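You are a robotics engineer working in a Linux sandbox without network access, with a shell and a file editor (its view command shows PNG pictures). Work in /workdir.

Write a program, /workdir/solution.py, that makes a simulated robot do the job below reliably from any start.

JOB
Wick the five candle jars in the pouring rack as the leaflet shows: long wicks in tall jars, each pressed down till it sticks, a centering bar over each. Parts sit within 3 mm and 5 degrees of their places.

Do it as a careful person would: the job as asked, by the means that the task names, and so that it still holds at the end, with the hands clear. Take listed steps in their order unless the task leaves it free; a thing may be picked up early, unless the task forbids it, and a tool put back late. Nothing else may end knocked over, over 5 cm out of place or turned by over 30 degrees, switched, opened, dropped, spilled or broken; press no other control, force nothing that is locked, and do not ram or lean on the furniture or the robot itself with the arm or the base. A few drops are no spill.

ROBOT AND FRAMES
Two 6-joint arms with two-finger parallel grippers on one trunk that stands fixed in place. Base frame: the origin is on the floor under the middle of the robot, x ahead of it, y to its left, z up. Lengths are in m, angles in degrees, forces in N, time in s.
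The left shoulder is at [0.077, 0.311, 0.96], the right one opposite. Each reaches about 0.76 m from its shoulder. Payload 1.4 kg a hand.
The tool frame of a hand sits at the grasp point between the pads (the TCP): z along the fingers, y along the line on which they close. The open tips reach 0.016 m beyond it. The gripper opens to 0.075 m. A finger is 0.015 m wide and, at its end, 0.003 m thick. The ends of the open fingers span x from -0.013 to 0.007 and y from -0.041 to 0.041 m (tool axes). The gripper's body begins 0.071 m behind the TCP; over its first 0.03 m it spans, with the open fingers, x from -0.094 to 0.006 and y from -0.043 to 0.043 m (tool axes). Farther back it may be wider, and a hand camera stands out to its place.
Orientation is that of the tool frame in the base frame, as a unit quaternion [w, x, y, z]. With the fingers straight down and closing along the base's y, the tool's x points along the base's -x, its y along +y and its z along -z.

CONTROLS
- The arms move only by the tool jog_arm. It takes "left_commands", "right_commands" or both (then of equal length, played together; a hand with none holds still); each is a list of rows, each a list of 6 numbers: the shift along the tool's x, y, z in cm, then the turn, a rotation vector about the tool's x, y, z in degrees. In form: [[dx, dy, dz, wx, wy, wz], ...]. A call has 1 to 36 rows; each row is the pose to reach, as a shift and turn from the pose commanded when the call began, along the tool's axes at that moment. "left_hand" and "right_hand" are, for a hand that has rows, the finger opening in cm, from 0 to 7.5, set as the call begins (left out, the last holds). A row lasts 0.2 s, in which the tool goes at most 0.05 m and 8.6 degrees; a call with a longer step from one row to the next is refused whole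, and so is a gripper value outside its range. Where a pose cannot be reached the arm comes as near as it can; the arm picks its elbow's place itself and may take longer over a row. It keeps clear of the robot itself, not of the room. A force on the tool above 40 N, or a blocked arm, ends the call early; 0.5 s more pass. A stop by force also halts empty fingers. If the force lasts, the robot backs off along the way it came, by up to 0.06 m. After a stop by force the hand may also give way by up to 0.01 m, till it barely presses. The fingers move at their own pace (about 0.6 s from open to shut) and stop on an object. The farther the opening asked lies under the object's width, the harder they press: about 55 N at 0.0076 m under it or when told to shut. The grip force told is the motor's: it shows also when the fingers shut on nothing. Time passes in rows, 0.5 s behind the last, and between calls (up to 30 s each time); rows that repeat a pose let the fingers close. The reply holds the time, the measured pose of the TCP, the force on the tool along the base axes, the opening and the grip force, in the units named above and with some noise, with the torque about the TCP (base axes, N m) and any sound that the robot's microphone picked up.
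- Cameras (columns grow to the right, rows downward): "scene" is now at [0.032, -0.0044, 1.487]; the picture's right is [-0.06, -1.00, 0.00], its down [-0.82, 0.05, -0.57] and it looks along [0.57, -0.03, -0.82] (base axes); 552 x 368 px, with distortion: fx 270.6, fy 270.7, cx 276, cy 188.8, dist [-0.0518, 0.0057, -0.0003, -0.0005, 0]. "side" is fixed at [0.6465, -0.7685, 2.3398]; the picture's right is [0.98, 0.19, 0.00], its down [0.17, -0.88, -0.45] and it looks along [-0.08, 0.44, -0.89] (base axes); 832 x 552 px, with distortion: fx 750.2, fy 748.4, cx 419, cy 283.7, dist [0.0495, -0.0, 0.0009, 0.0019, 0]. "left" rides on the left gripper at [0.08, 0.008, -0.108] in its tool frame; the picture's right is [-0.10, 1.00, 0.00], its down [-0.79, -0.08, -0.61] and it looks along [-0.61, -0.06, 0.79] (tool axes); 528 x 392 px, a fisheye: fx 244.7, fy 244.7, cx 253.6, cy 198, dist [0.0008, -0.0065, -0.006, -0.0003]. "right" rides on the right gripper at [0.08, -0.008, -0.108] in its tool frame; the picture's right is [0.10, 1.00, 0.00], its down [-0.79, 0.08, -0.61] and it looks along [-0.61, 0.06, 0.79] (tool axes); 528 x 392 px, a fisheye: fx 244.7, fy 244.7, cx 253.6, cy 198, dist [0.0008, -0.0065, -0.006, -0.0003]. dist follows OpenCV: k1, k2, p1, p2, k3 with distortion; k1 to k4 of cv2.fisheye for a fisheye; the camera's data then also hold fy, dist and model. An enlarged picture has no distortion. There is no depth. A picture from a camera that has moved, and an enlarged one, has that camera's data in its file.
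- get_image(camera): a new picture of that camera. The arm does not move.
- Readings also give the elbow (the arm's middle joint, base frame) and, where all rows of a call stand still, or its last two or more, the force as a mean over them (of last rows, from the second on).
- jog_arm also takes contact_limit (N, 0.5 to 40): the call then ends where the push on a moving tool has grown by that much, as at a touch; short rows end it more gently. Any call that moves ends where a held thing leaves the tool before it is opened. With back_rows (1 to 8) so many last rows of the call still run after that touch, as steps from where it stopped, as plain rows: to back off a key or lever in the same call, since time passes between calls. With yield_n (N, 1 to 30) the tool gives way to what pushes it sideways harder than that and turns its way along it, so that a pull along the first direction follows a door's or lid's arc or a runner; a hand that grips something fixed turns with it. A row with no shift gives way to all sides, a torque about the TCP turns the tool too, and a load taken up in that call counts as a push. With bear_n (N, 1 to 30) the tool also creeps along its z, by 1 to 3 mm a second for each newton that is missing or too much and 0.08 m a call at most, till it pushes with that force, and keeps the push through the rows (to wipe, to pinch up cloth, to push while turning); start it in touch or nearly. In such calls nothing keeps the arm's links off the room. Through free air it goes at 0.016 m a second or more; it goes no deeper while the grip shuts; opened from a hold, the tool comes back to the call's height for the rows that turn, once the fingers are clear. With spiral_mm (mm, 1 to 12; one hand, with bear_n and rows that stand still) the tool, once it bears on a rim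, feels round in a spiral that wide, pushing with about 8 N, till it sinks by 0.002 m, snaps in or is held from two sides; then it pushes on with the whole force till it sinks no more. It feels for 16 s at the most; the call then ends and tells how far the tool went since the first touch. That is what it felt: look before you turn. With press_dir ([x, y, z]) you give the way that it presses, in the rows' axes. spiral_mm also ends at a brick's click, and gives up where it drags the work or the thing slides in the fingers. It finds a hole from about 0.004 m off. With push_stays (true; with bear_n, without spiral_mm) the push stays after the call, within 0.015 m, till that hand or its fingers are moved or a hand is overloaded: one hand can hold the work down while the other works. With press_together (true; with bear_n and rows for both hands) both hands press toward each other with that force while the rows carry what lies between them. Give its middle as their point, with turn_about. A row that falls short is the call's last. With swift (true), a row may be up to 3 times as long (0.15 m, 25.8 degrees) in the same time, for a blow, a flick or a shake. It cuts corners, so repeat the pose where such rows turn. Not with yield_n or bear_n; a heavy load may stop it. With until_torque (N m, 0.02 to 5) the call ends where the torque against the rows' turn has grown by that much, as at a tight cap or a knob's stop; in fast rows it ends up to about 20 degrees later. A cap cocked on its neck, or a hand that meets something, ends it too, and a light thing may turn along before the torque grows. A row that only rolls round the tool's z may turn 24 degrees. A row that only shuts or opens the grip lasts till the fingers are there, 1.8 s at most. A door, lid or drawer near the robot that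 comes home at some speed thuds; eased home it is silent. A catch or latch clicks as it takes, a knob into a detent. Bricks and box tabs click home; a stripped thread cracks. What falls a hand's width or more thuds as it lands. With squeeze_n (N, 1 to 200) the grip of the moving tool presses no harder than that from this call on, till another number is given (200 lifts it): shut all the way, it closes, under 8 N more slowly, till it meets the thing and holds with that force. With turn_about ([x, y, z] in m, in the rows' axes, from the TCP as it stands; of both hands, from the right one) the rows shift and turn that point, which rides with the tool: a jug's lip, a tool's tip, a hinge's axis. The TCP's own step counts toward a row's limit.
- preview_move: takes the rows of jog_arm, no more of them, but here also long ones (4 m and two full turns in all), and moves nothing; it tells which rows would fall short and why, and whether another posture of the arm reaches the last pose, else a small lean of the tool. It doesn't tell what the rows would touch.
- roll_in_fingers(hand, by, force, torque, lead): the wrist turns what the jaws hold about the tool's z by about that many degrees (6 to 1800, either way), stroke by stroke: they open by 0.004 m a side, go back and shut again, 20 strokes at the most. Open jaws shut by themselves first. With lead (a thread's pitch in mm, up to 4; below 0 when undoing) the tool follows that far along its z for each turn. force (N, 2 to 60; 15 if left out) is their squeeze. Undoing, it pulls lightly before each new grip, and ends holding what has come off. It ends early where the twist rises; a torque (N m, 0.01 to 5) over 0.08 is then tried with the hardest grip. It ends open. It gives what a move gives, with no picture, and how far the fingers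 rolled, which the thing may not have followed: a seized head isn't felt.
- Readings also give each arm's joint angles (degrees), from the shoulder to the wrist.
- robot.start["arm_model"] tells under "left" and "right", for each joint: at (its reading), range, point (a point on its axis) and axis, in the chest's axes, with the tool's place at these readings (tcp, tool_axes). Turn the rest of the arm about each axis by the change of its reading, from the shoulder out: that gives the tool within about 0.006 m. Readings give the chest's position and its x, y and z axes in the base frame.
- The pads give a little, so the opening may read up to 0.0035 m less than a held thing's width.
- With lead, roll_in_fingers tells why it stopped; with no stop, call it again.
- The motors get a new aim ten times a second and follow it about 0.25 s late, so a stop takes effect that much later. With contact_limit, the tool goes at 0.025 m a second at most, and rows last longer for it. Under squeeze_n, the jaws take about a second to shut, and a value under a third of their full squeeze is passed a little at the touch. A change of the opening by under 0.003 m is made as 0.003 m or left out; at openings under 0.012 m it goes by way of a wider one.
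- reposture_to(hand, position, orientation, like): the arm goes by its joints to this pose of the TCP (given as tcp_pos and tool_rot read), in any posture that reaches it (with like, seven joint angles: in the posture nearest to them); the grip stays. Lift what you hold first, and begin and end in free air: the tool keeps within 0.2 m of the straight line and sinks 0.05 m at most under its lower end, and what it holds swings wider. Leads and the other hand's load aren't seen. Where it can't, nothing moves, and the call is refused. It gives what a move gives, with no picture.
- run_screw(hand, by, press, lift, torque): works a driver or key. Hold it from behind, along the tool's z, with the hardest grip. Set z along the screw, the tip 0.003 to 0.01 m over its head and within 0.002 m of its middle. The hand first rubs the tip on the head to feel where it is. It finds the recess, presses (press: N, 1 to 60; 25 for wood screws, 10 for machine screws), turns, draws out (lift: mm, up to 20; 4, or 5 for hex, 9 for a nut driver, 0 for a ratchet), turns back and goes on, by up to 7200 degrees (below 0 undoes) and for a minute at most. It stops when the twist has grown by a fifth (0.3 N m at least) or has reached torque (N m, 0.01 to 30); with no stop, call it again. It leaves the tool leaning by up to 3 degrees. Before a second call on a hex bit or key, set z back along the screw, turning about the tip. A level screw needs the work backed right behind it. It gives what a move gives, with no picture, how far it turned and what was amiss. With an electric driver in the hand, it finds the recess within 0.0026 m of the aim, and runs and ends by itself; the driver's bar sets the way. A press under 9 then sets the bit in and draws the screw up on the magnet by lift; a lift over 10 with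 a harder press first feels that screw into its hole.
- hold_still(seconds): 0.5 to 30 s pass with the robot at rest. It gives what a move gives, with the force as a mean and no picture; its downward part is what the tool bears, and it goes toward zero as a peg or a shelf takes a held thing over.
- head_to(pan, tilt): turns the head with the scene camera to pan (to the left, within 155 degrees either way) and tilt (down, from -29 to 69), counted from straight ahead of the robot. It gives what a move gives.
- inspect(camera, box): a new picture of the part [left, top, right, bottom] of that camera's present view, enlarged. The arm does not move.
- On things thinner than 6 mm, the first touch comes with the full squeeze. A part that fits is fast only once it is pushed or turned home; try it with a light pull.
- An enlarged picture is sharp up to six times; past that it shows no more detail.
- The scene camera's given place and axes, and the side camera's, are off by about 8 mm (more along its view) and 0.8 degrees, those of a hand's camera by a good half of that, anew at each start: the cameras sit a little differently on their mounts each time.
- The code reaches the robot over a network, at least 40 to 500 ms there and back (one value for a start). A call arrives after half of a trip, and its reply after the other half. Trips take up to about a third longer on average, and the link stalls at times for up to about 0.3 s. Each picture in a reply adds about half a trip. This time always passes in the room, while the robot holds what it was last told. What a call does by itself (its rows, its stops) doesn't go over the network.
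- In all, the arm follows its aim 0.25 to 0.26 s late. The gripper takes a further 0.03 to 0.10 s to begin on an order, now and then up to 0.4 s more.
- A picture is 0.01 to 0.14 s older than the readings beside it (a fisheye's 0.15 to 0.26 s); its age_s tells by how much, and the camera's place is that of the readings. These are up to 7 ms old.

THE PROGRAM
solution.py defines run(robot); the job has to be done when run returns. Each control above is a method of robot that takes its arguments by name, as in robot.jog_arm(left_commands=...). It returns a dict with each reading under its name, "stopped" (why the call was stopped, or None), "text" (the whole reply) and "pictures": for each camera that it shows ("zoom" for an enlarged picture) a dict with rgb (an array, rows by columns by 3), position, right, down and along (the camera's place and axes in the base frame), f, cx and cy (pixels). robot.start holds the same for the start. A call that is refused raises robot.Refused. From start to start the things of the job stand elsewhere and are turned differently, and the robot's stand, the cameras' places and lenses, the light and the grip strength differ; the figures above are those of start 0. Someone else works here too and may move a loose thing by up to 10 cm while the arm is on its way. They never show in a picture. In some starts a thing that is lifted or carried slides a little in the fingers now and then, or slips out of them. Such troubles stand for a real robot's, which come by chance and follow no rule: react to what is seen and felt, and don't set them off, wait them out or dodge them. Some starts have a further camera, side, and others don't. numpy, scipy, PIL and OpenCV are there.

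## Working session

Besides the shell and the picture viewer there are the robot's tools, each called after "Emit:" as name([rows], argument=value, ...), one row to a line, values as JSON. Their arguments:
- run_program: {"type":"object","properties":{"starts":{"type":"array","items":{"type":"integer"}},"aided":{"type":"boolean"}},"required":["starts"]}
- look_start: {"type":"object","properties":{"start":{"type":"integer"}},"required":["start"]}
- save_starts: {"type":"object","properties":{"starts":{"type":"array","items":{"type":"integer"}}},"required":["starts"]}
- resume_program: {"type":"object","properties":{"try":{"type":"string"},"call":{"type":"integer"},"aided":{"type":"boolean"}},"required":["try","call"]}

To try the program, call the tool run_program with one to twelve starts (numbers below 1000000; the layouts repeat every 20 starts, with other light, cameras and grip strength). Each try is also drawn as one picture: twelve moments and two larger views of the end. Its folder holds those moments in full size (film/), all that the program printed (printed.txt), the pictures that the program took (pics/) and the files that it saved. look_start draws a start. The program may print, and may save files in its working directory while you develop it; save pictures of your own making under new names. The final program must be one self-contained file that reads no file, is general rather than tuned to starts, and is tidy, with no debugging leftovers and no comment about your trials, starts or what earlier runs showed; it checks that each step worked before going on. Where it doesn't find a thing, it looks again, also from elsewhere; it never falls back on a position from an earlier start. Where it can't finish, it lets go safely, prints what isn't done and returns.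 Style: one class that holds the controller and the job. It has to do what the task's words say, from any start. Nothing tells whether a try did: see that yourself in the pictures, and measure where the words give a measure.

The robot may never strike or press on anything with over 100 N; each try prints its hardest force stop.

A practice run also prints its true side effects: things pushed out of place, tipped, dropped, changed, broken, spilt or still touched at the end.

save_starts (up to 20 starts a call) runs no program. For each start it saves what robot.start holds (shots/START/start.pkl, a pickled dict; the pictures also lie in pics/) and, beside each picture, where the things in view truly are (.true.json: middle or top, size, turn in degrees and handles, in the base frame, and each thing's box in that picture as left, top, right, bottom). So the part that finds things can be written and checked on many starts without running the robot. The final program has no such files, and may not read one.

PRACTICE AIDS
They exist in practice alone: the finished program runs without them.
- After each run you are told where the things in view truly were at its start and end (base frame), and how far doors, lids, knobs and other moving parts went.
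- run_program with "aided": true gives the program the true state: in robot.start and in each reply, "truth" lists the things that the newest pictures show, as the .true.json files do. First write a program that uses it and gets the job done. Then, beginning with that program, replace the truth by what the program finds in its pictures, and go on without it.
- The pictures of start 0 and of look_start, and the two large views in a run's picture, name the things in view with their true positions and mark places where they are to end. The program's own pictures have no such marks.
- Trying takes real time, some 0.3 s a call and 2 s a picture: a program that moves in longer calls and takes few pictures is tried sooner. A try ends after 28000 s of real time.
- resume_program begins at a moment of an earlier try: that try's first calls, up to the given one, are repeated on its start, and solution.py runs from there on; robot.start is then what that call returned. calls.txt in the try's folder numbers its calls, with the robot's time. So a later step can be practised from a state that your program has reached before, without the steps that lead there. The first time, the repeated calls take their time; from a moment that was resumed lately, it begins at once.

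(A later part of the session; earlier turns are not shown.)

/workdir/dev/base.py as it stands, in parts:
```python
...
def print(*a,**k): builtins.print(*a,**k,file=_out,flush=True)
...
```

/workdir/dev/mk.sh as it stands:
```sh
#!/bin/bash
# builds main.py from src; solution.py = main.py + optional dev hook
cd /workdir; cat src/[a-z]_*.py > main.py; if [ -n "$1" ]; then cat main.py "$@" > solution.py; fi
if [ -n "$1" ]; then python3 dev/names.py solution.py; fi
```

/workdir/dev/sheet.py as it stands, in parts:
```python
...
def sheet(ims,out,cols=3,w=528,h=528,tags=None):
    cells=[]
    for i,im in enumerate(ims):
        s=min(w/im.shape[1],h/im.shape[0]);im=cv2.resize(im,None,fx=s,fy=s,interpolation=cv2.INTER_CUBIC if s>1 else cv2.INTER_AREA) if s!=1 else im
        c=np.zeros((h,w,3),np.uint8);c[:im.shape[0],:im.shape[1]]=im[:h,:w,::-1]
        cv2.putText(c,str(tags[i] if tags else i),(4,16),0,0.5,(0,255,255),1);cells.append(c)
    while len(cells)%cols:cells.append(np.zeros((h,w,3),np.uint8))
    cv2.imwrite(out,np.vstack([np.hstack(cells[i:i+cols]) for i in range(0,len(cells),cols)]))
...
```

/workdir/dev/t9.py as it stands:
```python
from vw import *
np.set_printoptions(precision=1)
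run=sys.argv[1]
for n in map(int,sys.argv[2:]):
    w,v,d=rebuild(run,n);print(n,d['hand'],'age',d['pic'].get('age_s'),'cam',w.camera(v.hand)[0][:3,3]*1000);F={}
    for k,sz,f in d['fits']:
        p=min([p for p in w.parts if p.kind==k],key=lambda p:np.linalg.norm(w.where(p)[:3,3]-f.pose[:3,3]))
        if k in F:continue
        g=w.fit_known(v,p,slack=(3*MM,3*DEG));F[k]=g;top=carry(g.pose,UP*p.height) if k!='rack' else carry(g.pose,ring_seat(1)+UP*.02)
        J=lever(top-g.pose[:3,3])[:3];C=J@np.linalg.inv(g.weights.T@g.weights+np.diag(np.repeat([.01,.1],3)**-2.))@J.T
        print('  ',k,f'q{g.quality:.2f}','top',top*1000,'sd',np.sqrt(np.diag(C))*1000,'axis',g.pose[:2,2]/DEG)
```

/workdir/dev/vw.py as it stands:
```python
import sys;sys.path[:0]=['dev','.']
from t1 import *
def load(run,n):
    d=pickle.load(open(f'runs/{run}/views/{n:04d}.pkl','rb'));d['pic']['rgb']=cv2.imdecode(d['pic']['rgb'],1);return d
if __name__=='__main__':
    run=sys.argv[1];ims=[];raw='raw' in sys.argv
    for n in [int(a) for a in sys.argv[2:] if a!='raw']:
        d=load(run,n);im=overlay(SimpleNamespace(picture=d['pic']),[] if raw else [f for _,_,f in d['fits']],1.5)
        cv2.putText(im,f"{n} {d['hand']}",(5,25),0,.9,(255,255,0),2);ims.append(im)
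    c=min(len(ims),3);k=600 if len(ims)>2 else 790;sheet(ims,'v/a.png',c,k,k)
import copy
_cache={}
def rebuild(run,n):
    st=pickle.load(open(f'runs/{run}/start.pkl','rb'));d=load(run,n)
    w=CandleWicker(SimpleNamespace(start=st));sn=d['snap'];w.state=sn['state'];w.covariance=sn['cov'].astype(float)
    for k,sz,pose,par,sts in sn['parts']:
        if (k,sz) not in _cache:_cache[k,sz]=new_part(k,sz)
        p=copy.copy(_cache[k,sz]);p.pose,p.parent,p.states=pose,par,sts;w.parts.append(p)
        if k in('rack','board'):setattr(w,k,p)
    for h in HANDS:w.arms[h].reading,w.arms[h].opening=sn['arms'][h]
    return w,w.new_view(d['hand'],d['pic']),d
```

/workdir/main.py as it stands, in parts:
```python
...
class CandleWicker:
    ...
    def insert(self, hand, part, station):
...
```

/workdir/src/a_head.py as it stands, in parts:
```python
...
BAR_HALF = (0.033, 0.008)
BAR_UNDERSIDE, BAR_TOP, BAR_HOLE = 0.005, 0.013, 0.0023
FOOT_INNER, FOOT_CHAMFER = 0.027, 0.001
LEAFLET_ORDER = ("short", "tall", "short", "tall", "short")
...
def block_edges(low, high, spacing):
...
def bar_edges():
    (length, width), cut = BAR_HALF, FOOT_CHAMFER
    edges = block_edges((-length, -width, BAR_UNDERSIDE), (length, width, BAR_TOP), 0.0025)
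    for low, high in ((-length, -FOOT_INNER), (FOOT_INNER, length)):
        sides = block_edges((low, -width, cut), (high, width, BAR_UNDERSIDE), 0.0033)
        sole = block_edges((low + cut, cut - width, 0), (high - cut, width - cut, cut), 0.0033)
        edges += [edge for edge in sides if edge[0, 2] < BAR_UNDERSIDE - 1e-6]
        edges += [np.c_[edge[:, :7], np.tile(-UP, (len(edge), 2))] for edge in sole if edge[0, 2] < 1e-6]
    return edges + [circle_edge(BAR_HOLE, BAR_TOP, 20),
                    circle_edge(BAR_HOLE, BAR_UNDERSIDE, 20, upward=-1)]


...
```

View /workdir/v/a.png

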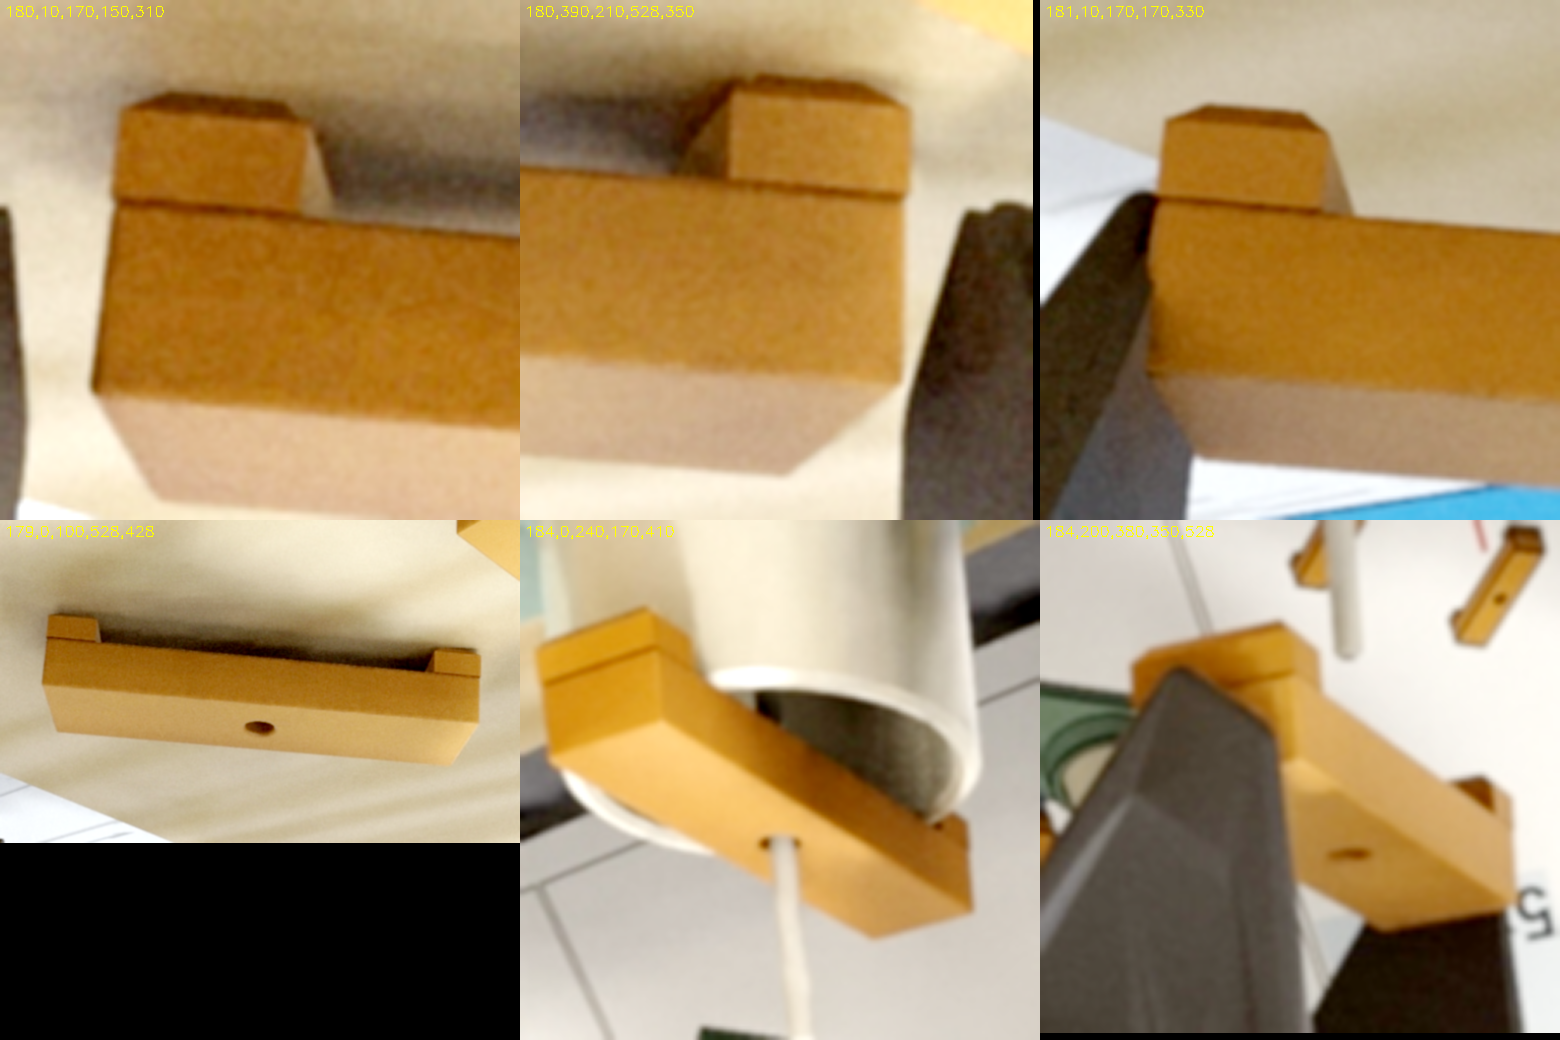

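```bash
cd /workdir && export OMP_NUM_THREADS=1 && python3 - <<'E'
p='src/a_head.py';s=open(p).read()
s=s.replace("BAR_UNDERSIDE, BAR_TOP, BAR_HOLE = 0.005, 0.013, 0.0023\nFOOT_INNER, FOOT_CHAMFER = 0.027, 0.001","BAR_UNDERSIDE, BAR_TOP, BAR_HOLE, BAR_BEVEL = 0.005, 0.013, 0.00225, 0.00015\nFOOT_INNER, FOOT_CHAMFER = 0.026, 0.0012")
s=s.replace("""    edges = block_edges((-length, -width, BAR_UNDERSIDE), (length, width, BAR_TOP), 0.0025)
""","""    edges = block_edges(np.array([-length, -width, BAR_UNDERSIDE]) + BAR_BEVEL,
                        np.array([length, width, BAR_TOP]) - BAR_BEVEL, 0.0025)
""")
s=s.replace("sides = block_edges((low, -width, cut), (high, width, BAR_UNDERSIDE), 0.0033)","sides = block_edges((low, -width, cut), (high, width, BAR_UNDERSIDE), 0.0018)")
s=s.replace("(high - cut, width - cut, cut), 0.0033)","(high - cut, width - cut, cut), 0.0025)")
open(p,'w').write(s)
E
bash dev/mk.sh; python3 dev/t9.py 011_start11 178 179 180 181 182 183 184 185 186 187 188; python3 dev/fitc.py bar "BAR_BEVEL,FOOT_INNER,FOOT_CHAMFER,BAR_HOLE,BAR_HALF[1],BAR_UNDERSIDE,BAR_TOP" 011_start11
```

```text
178 right age 0.225 cam [ 272.8 -186.9  846.3]
   bar q0.91 top [ 371.9 -281.2  764.7] sd [0.2 0.2 0.2] axis [0.1 0.5]
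179 right age 0.249 cam [ 271.7 -187.4  830.3]
   bar q0.91 top [ 372.3 -280.5  763.8] sd [0.2 0.2 0.2] axis [-0.   0.3]
180 right age 0.233 cam [ 270.8 -188.3  799.5]
   bar q0.93 top [ 372.  -280.4  763.9] sd [0.2 0.2 0.1] axis [-0.1  0.4]
181 right age 0.24 cam [ 270.3 -187.6  822.2]
   bar q0.91 top [ 370.3 -280.7  786.2] sd [0.3 0.3 0.1] axis [0.3 0.4]
182 right age 0.22 cam [479.5 -44.5 917.2]
   rack q0.68 top [503.1  97.4 768.2] sd [0.1 0.4 0.4] axis [0.4 2. ]
   jar q0.69 top [502.5  97.8 822.6] sd [0.1 0.6 0.4] axis [0.2 0.5]
   wick q0.84 top [501.6  91.8 856.4] sd [1.2 7.6 3.4] axis [-0.1 -1.4]
   bar q0.82 top [497.7  90.8 880.7] sd [0.1 0.4 0.1] axis [0.3 0.1]
183 right age 0.238 cam [486.3 -40.2 910.2]
   rack q0.69 top [503.8  97.5 770.1] sd [0.1 0.4 0.4] axis [0.3 1.3]
   jar q0.72 top [503.3  97.9 824.5] sd [0.1 0.5 0.4] axis [0.2 0.5]
   wick q0.89 top [502.6  92.1 857.7] sd [0.9 7.6 3. ] axis [-0.1 -1.1]
   bar q0.80 top [504.2  95.2 874.1] sd [0.1 0.4 0.1] axis [ 0.3 -0.1]
184 left age 0.199 cam [225.9 253.5 951. ]
   rack q0.73 top [503.3  97.7 769.7] sd [0.5 0.3 0.3] axis [ 0.2 -0. ]
   jar q0.75 top [502.1  98.2 823.7] sd [1.1 0.6 0.5] axis [ 1.1 -0.5]
   wick q0.82 top [498.7 100.2 855.9] sd [9.6 5.4 3.4] axis [-1.8  1. ]
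   bar q0.70 top [503.7  95.3 872.7] sd [2.3 1.3 0.7] axis [-0.7 -0.6]
185 right age 0.248 cam [488.5 -37.1 907.3]
   rack q0.62 top [503.5  96.5 769.1] sd [0.1 0.4 0.4] axis [0.5 1.3]
   jar q0.70 top [503.   96.7 823.6] sd [0.1 0.5 0.4] axis [0.3 0.5]
   wick q0.82 top [502.5  90.9 855.9] sd [0.8 7.4 2.9] axis [ 0.1 -1.9]
   bar q0.82 top [501.9  97.7 867.3] sd [0.1 0.4 0.1] axis [-0.4  1.6]
186 left age 0.206 cam [225.5 253.8 951.1]
   rack q0.76 top [503.2  97.4 770. ] sd [0.5 0.3 0.3] axis [0.3 0.1]
   jar q0.80 top [501.6  98.4 824.3] sd [1.1 0.6 0.5] axis [ 1.1 -0.4]
   wick q0.79 top [495.  102.3 855.6] sd [10.5  5.9 10. ] axis [-3.1  1.9]
   bar q0.68 top [500.7  98.7 867. ] sd [2.4 1.3 0.8] axis [-1.   1.4]
187 right age 0.242 cam [486.  -46.6 905.4]
   rack q0.66 top [505.1  96.3 769.4] sd [0.1 0.4 0.4] axis [0.5 1.2]
   jar q0.69 top [504.5  96.1 824. ] sd [0.1 0.6 0.4] axis [0.2 0.4]
   wick q0.88 top [503.5  87.2 856.9] sd [ 1.2  8.8 10. ] axis [ 0.1 -1.9]
   bar q0.82 top [497.9  88.1 864.3] sd [0.1 0.4 0.1] axis [-0.2  1.9]
188 left age 0.224 cam [225.4 254.  950.8]
   rack q0.74 top [503.4  97.4 769.9] sd [0.5 0.3 0.3] axis [0.2 0.2]
   jar q0.75 top [501.9  98.4 824.2] sd [1.1 0.6 0.5] axis [ 1.  -0.3]
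   wick q0.78 top [498.5 100.4 856.5] sd [9.9 5.6 3.4] axis [-1.6  0.9]
   bar q0.71 top [495.6  90.  864.1] sd [2.3 1.4 0.8] axis [-0.8  1.6]
49 views
0 q0.981 BAR_BEVEL=0.05 FOOT_INNER=25.92 FOOT_CHAMFER=1.27 BAR_HOLE=2.14 BAR_HALF[1]=7.91 BAR_UNDERSIDE=5.11 BAR_TOP=13.02
3 q0.909 BAR_BEVEL=0.00 FOOT_INNER=25.91 FOOT_CHAMFER=1.52 BAR_HOLE=2.23 BAR_HALF[1]=7.77 BAR_UNDERSIDE=5.42 BAR_TOP=13.24
6 q0.878 BAR_BEVEL=0.00 FOOT_INNER=25.92 FOOT_CHAMFER=1.66 BAR_HOLE=2.25 BAR_HALF[1]=7.75 BAR_UNDERSIDE=5.55 BAR_TOP=13.36
sd [0.01 0.02 0.42 0.02 0.02 0.42 0.42]
support {0: (0.95, 16), 1: (0.95, 18), 2: (0.84, 9), 3: (0.92, 24), 4: (0.71, 0), 6: (0.64, 1), 7: (0.92, 2), 8: (0.85, 1), 9: (0.75, 0), 10: (0.96, 1), 11: (0.94, 1), 12: (0.63, 2), 13: (0.58, 1), 14: (0.76, 2), 15: (0.93, 2), 16: (0.85, 1), 17: (0.72, 0), 18: (0.61, 1), 19: (0.83, 0), 24: (0.75, 2), 25: (0.79, 1), 26: (0.8, 3), 28: (0.56, 1), 29: (0.93, 0), 30: (0.84, 1), 31: (0.93, 0), 36: (0.91, 16)}
```

```bash
cd /workdir && export OMP_NUM_THREADS=1 && sed -i 's/FOOT_INNER, FOOT_CHAMFER = 0.026, 0.0012/FOOT_INNER, FOOT_CHAMFER = 0.0259, 0.0014/' src/a_head.py && for r in 002_start0 003_start0 004_start0; do echo $r; grep -n -i "inspect" runs/$r/calls.txt | cut -c1-150 | head -12; done; cat dev/dev_layouts.py; cat dev/sheet.py; python3 - <<'E'
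import json,glob,collections
for s in range(20):
    tr={}
    for f in glob.glob(f'shots/{s}/pics/*.true.json'):
        j=json.load(open(f))
        for t in (j if isinstance(j,list) else j['things']):tr[tuple(t['centre'])]=t
    c=collections.Counter(t['name'] for t in tr.values())
    print(s,dict(c) if s<2 else sorted(c.values()),[(t['name'],t['centre'],t['tilt']) for t in tr.values() if t['tilt']>1])
E
```

```text
002_start0
4:4 3.9 s inspect
5:5 4.2 s inspect
6:6 4.5 s inspect
7:7 4.8 s inspect
8:8 5.1 s inspect
9:9 5.4 s inspect
10:10 5.7 s inspect
003_start0
76:76 69.0 s inspect
004_start0
3:3 2.1 s inspect
6:6 4.6 s inspect
9:9 7.1 s inspect
12:12 9.6 s inspect
15:15 11.7 s inspect
18:18 15.2 s inspect
22:22 20.8 s inspect
26:26 24.2 s inspect
27:27 24.5 s inspect
32:32 31.4 s inspect
35:35 36.1 s inspect
36:36 36.4 s inspect
import pickle,json,numpy as np,glob
for s in range(20):
    T={}
    for f in glob.glob(f'shots/{s}/pics/*.true.json'):
        for t in json.load(open(f))['things']:
            T[(t['name'],tuple(t['centre']))]=t
    L=[T[k] for k in sorted(T)]
    r=[t for t in L if 'rack' in t['name']][0]
    w=[t for t in L if 'wick' in t['name']]
    print(s,len(L),'rack',r['centre'][:2],r['yaw'],'wx',sorted(set(t['centre'][0] for t in w)),'wy',''.join(t['name'][0] for t in sorted(w,key=lambda t:t['centre'][1])),min(t['centre'][1] for t in w), [t['tilt'] for t in w if t['tilt']])
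    print('    J',' '.join(f"{t['name'][0]}({t['centre'][0]:.2f},{t['centre'][1]:.2f},{t['foot_top_z'][0]:.3f}{',T%d'%t['tilt'] if t['tilt'] else ''})" for t in L if 'jar' in t['name']))
    print('    B',' '.join(f"({t['centre'][0]:.2f},{t['centre'][1]:.2f}{',z%.3f'%t['foot_top_z'][0] if t['foot_top_z'][0]<0.748 else ''}{',T%d'%t['tilt'] if t['tilt'] else ''})" for t in L if 'bar' in t['name']))
import sys,pickle,cv2,numpy as np
def sheet(ims,out,cols=3,w=528,h=528,tags=None):
    cells=[]
    for i,im in enumerate(ims):
        s=min(w/im.shape[1],h/im.shape[0]);im=cv2.resize(im,None,fx=s,fy=s,interpolation=cv2.INTER_CUBIC if s>1 else cv2.INTER_AREA) if s!=1 else im
        c=np.zeros((h,w,3),np.uint8);c[:im.shape[0],:im.shape[1]]=im[:h,:w,::-1]
        cv2.putText(c,str(tags[i] if tags else i),(4,16),0,0.5,(0,255,255),1);cells.append(c)
    while len(cells)%cols:cells.append(np.zeros((h,w,3),np.uint8))
    cv2.imwrite(out,np.vstack([np.hstack(cells[i:i+cols]) for i in range(0,len(cells),cols)]))
if __name__=='__main__':
    L=pickle.load(open(sys.argv[1],'rb'));idx=[int(a) for a in sys.argv[2:]] or range(len(L))
    sheet([L[i]['pic']['rgb'] for i in idx],'/workdir/v/a.png',tags=[f"{i} {L[i]['tag']}" for i in idx])
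0 {'pouring rack': 1, 'short candle jar': 3, 'centering bar': 5, 'tall candle jar': 2, 'short wick': 3, 'long wick': 2} [('tall candle jar', [0.681, 0.294, 0.779], 17), ('tall candle jar', [0.305, 0.158, 0.779], 23)]
1 {'pouring rack': 1, 'short candle jar': 3, 'centering bar': 5, 'tall candle jar': 2, 'short wick': 3, 'long wick': 2} []
2 [1, 2, 2, 3, 3, 5] [('short candle jar', [0.634, 0.22, 0.77], 14)]
3 [1, 2, 2, 3, 3, 5] []
4 [1, 2, 2, 3, 3, 5] [('short candle jar', [0.586, 0.467, 0.77], 17), ('tall candle jar', [0.256, 0.424, 0.779], 26), ('centering bar', [0.27, 0.071, 0.752], 15)]
5 [1, 2, 2, 3, 3, 5] [('tall candle jar', [0.354, 0.196, 0.779], 21)]
6 [1, 2, 2, 3, 3, 5] [('short candle jar', [0.631, 0.421, 0.77], 16)]
7 [1, 2, 2, 3, 3, 5] [('tall candle jar', [0.552, 0.32, 0.778], 19), ('centering bar', [0.289, 0.054, 0.746], 180)]
8 [1, 2, 2, 3, 3, 5] [('short candle jar', [0.612, 0.425, 0.769], 15)]
9 [1, 2, 2, 3, 3, 5] [('short candle jar', [0.429, 0.423, 0.769], 15)]
10 [1, 2, 2, 3, 3, 5] [('tall candle jar', [0.454, 0.374, 0.778], 16), ('short candle jar', [0.208, 0.188, 0.77], 22)]
11 [1, 2, 2, 3, 3, 5] []
12 [1, 2, 2, 3, 3, 5] [('short candle jar', [0.418, 0.426, 0.768], 14), ('tall candle jar', [0.52, 0.441, 0.773], 2), ('short candle jar', [0.21, 0.298, 0.771], 25)]
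13 [1, 2, 2, 3, 3, 5] [('short candle jar', [0.503, 0.426, 0.769], 15), ('centering bar', [0.221, -0.27, 0.753], 17)]
14 [1, 2, 2, 3, 3, 5] [('centering bar', [0.279, -0.253, 0.753], 10)]
15 [1, 2, 2, 3, 3, 5] []
16 [1, 2, 2, 3, 3, 5] [('short candle jar', [0.658, 0.415, 0.77], 22)]
17 [1, 2, 2, 3, 3, 5] []
18 [1, 2, 2, 3, 3, 5] [('short candle jar', [0.679, 0.265, 0.77], 16), ('centering bar', [0.317, -0.306, 0.752], 11)]
19 [1, 2, 2, 3, 3, 5] [('short candle jar', [0.621, 0.236, 0.772], 25), ('tall candle jar', [0.416, 0.323, 0.778], 16)]
```

```bash
cd /workdir && export OMP_NUM_THREADS=1 && ls runs/002_start0/pics | tr '\n' ' '; cat runs/002_start0/pics/005_zoom.json; python3 - <<'E'
import sys;sys.path.insert(0,'dev')
from sheet import *
import glob
fs=sorted(glob.glob('runs/002_start0/pics/*zoom.png'))[:6]
ims=[cv2.imread(f)[...,::-1] for f in fs];print([i.shape for i in ims]);sheet(ims,'v/a.png',3,552,552,tags=fs)
E
python3 dev/dev_layouts.py | head -63
```

```text
000_left.json 000_left.png 000_right.json 000_right.png 000_scene.json 000_scene.png 000_side.json 000_side.png 003_scene.json 003_scene.png 004_zoom.json 004_zoom.png 005_zoom.json 005_zoom.png 006_zoom.json 006_zoom.png 007_zoom.json 007_zoom.png 008_zoom.json 008_zoom.png 009_zoom.json 009_zoom.png 010_zoom.json 010_zoom.png {"position": [0.0454, -0.0001, 1.5064], "right": [-0.0012, -1.0, 0.0], "down": [-0.6688, 0.0008, -0.7434], "along": [0.7434, -0.0009, -0.6688], "f": 1819.7, "cx": 418.0, "cy": 464.9, "age_s": 0.1}[(372, 552, 3), (372, 552, 3), (372, 552, 3), (372, 552, 3), (372, 552, 3), (372, 552, 3)]
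0 16 rack [0.555, -0.067] -112.0 wx [0.405] wy llsss -0.1 []
    J s(0.46,0.20,0.750) s(0.54,0.38,0.739) s(0.57,0.29,0.750) t(0.30,0.16,0.735,T23) t(0.68,0.29,0.738,T17)
    B (0.34,0.08) (0.35,-0.35) (0.36,-0.28) (0.47,-0.38) (0.59,-0.36)
1 16 rack [0.545, -0.08] -90.0 wx [0.405] wy llsss -0.15 []
    J s(0.43,0.33,0.739) s(0.48,0.17,0.750) s(0.62,0.29,0.751) t(0.36,0.18,0.750) t(0.52,0.35,0.739)
    B (0.37,-0.36) (0.37,-0.21) (0.46,-0.40) (0.51,-0.32) (0.62,-0.36)
2 16 rack [0.495, -0.08] -90.0 wx [0.355] wy llsss -0.15 []
    J s(0.45,0.34,0.739) s(0.47,0.19,0.750) s(0.63,0.22,0.738,T14) t(0.28,0.02,0.749) t(0.28,0.25,0.749)
    B (0.32,-0.27) (0.39,-0.35) (0.40,-0.43) (0.47,-0.36) (0.55,-0.42)
3 16 rack [0.534, 0.04] 85.0 wx [0.355] wy llsss 0.0 []
    J s(0.29,0.22,0.749) s(0.33,0.47,0.739) s(0.56,0.50,0.739) t(0.41,0.32,0.750) t(0.57,0.42,0.751)
    B (0.30,-0.24) (0.32,-0.13) (0.41,-0.28) (0.41,-0.18) (0.52,-0.24)
4 16 rack [0.495, 0.07] -90.0 wx [0.355] wy llsss 0.0 []
    J s(0.37,0.43,0.750) s(0.51,0.35,0.750) s(0.59,0.47,0.737,T17) t(0.26,0.42,0.734,T26) t(0.29,0.20,0.749)
    B (0.27,0.07,z0.739,T15) (0.36,-0.18) (0.41,-0.26) (0.49,-0.18) (0.50,-0.26)
5 16 rack [0.595, 0.07] -90.0 wx [0.455] wy llsss 0.0 []
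    J s(0.37,0.43,0.749) s(0.52,0.48,0.739) s(0.65,0.33,0.750) t(0.35,0.20,0.736,T21) t(0.49,0.38,0.750)
    B (0.41,-0.20) (0.51,-0.25) (0.51,-0.14) (0.60,-0.26) (0.64,-0.20)
6 16 rack [0.607, 0.022] -91.0 wx [0.405] wy llsss -0.05 []
    J s(0.41,0.44,0.739) s(0.59,0.27,0.750) s(0.63,0.42,0.738,T16) t(0.34,0.23,0.749) t(0.48,0.31,0.750)
    B (0.34,-0.21) (0.43,-0.23) (0.50,-0.33) (0.54,-0.26) (0.62,-0.32)
7 16 rack [0.574, -0.112] 101.0 wx [0.405] wy llsss -0.15 []
    J s(0.34,0.26,0.749) s(0.52,0.18,0.750) s(0.64,0.28,0.751) t(0.42,0.15,0.750) t(0.55,0.32,0.736,T19)
    B (0.29,0.05,z0.739,T180) (0.35,-0.34) (0.46,-0.37) (0.53,-0.43) (0.54,-0.38)
8 16 rack [0.595, 0.02] -90.0 wx [0.455] wy llsss -0.05 []
    J s(0.39,0.38,0.749) s(0.61,0.42,0.739,T15) s(0.66,0.29,0.751) t(0.40,0.02,0.749) t(0.48,0.36,0.750)
    B (0.40,-0.26) (0.41,-0.13) (0.47,-0.31) (0.62,-0.25) (0.68,-0.29)
9 16 rack [0.445, 0.02] -90.0 wx [0.305] wy llsss -0.05 []
    J s(0.43,0.42,0.737,T15) s(0.46,0.33,0.750) s(0.53,0.18,0.751) t(0.24,0.05,0.749) t(0.38,0.32,0.750)
    B (0.27,-0.29) (0.28,-0.19) (0.33,-0.26) (0.44,-0.28) (0.53,-0.25)
10 16 rack [0.445, -0.03] -90.0 wx [0.305] wy llsss -0.1 []
    J s(0.21,0.19,0.737,T22) s(0.24,0.35,0.749) s(0.52,0.27,0.751) t(0.25,0.07,0.749) t(0.45,0.37,0.736,T16)
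    B (0.26,-0.33) (0.37,-0.32) (0.38,0.12) (0.46,-0.27) (0.51,-0.35)
11 16 rack [0.491, 0.02] -99.0 wx [0.305] wy llsss -0.05 []
    J s(0.29,0.38,0.750) s(0.49,0.27,0.750) s(0.52,0.38,0.751) t(0.25,0.18,0.749) t(0.36,0.32,0.750)
    B (0.27,-0.28) (0.35,-0.20) (0.37,-0.28) (0.43,-0.27) (0.53,-0.24)
12 16 rack [0.507, -0.017] 92.0 wx [0.305] wy llsss -0.05 []
    J s(0.21,0.30,0.736,T25) s(0.42,0.43,0.738,T14) s(0.48,0.32,0.750) t(0.32,0.28,0.750) t(0.52,0.44,0.739,T2)
    B (0.28,-0.29) (0.35,-0.24) (0.38,-0.32) (0.41,0.11) (0.47,-0.28)
13 16 rack [0.445, 0.02] -90.0 wx [0.305] wy llsss -0.05 []
    J s(0.40,0.39,0.750) s(0.41,0.28,0.750) s(0.50,0.43,0.739,T15) t(0.24,0.14,0.749) t(0.28,0.45,0.739)
    B (0.22,-0.27,z0.739,T17) (0.29,-0.33) (0.37,-0.22) (0.38,-0.32) (0.48,-0.26)
14 16 rack [0.513, 0.001] 73.0 wx [0.355] wy llsss -0.05 []
    J s(0.29,0.12,0.749) s(0.39,0.45,0.739) s(0.42,0.37,0.750) t(0.49,0.45,0.739) t(0.55,0.29,0.750)
    B (0.28,-0.25,z0.741,T10) (0.30,-0.33) (0.44,-0.30) (0.56,-0.24) (0.58,-0.31)
15 16 rack [0.445, -0.08] -90.0 wx [0.305] wy llsss -0.15 []
    J s(0.28,0.35,0.739) s(0.30,0.23,0.750) s(0.53,0.03,0.751) t(0.36,0.16,0.750) t(0.40,0.35,0.739)
    B (0.24,-0.14) (0.28,-0.33) (0.33,-0.43) (0.41,-0.41) (0.53,-0.43)
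16 16 rack [0.595, 0.02] -90.0 wx [0.455] wy llsss -0.05 []
    J s(0.46,0.44,0.739) s(0.66,0.41,0.735,T22) s(0.68,0.03,0.751) t(0.47,0.35,0.750) t(0.48,0.27,0.750)
    B (0.41,-0.02) (0.42,-0.30) (0.55,-0.24) (0.62,-0.30) (0.66,-0.22)
17 16 rack [0.445, -0.13] -90.0 wx [0.305] wy llsss -0.2 []
    J s(0.36,0.29,0.739) s(0.42,0.12,0.750) s(0.50,0.23,0.750) t(0.24,-0.20,0.749) t(0.27,0.30,0.739)
    B (0.25,-0.36) (0.28,-0.50) (0.39,-0.39) (0.48,-0.38) (0.50,-0.47)
18 16 rack [0.545, -0.08] -90.0 wx [0.405] wy llsss -0.15 []
    J s(0.33,0.15,0.749) s(0.44,0.35,0.739) s(0.68,0.27,0.740,T16) t(0.36,0.28,0.750) t(0.43,0.17,0.750)
    B (0.32,-0.31,z0.739,T11) (0.35,-0.39) (0.43,-0.42) (0.55,-0.41) (0.56,-0.33)
19 16 rack [0.525, -0.097] 79.0 wx [0.355] wy llsss -0.15 []
    J s(0.28,0.13,0.749) s(0.51,0.34,0.739) s(0.62,0.24,0.739,T25) t(0.42,0.32,0.737,T16) t(0.43,0.17,0.750)
    B (0.33,-0.23) (0.35,-0.41) (0.43,-0.32) (0.46,-0.40) (0.55,-0.39)
```

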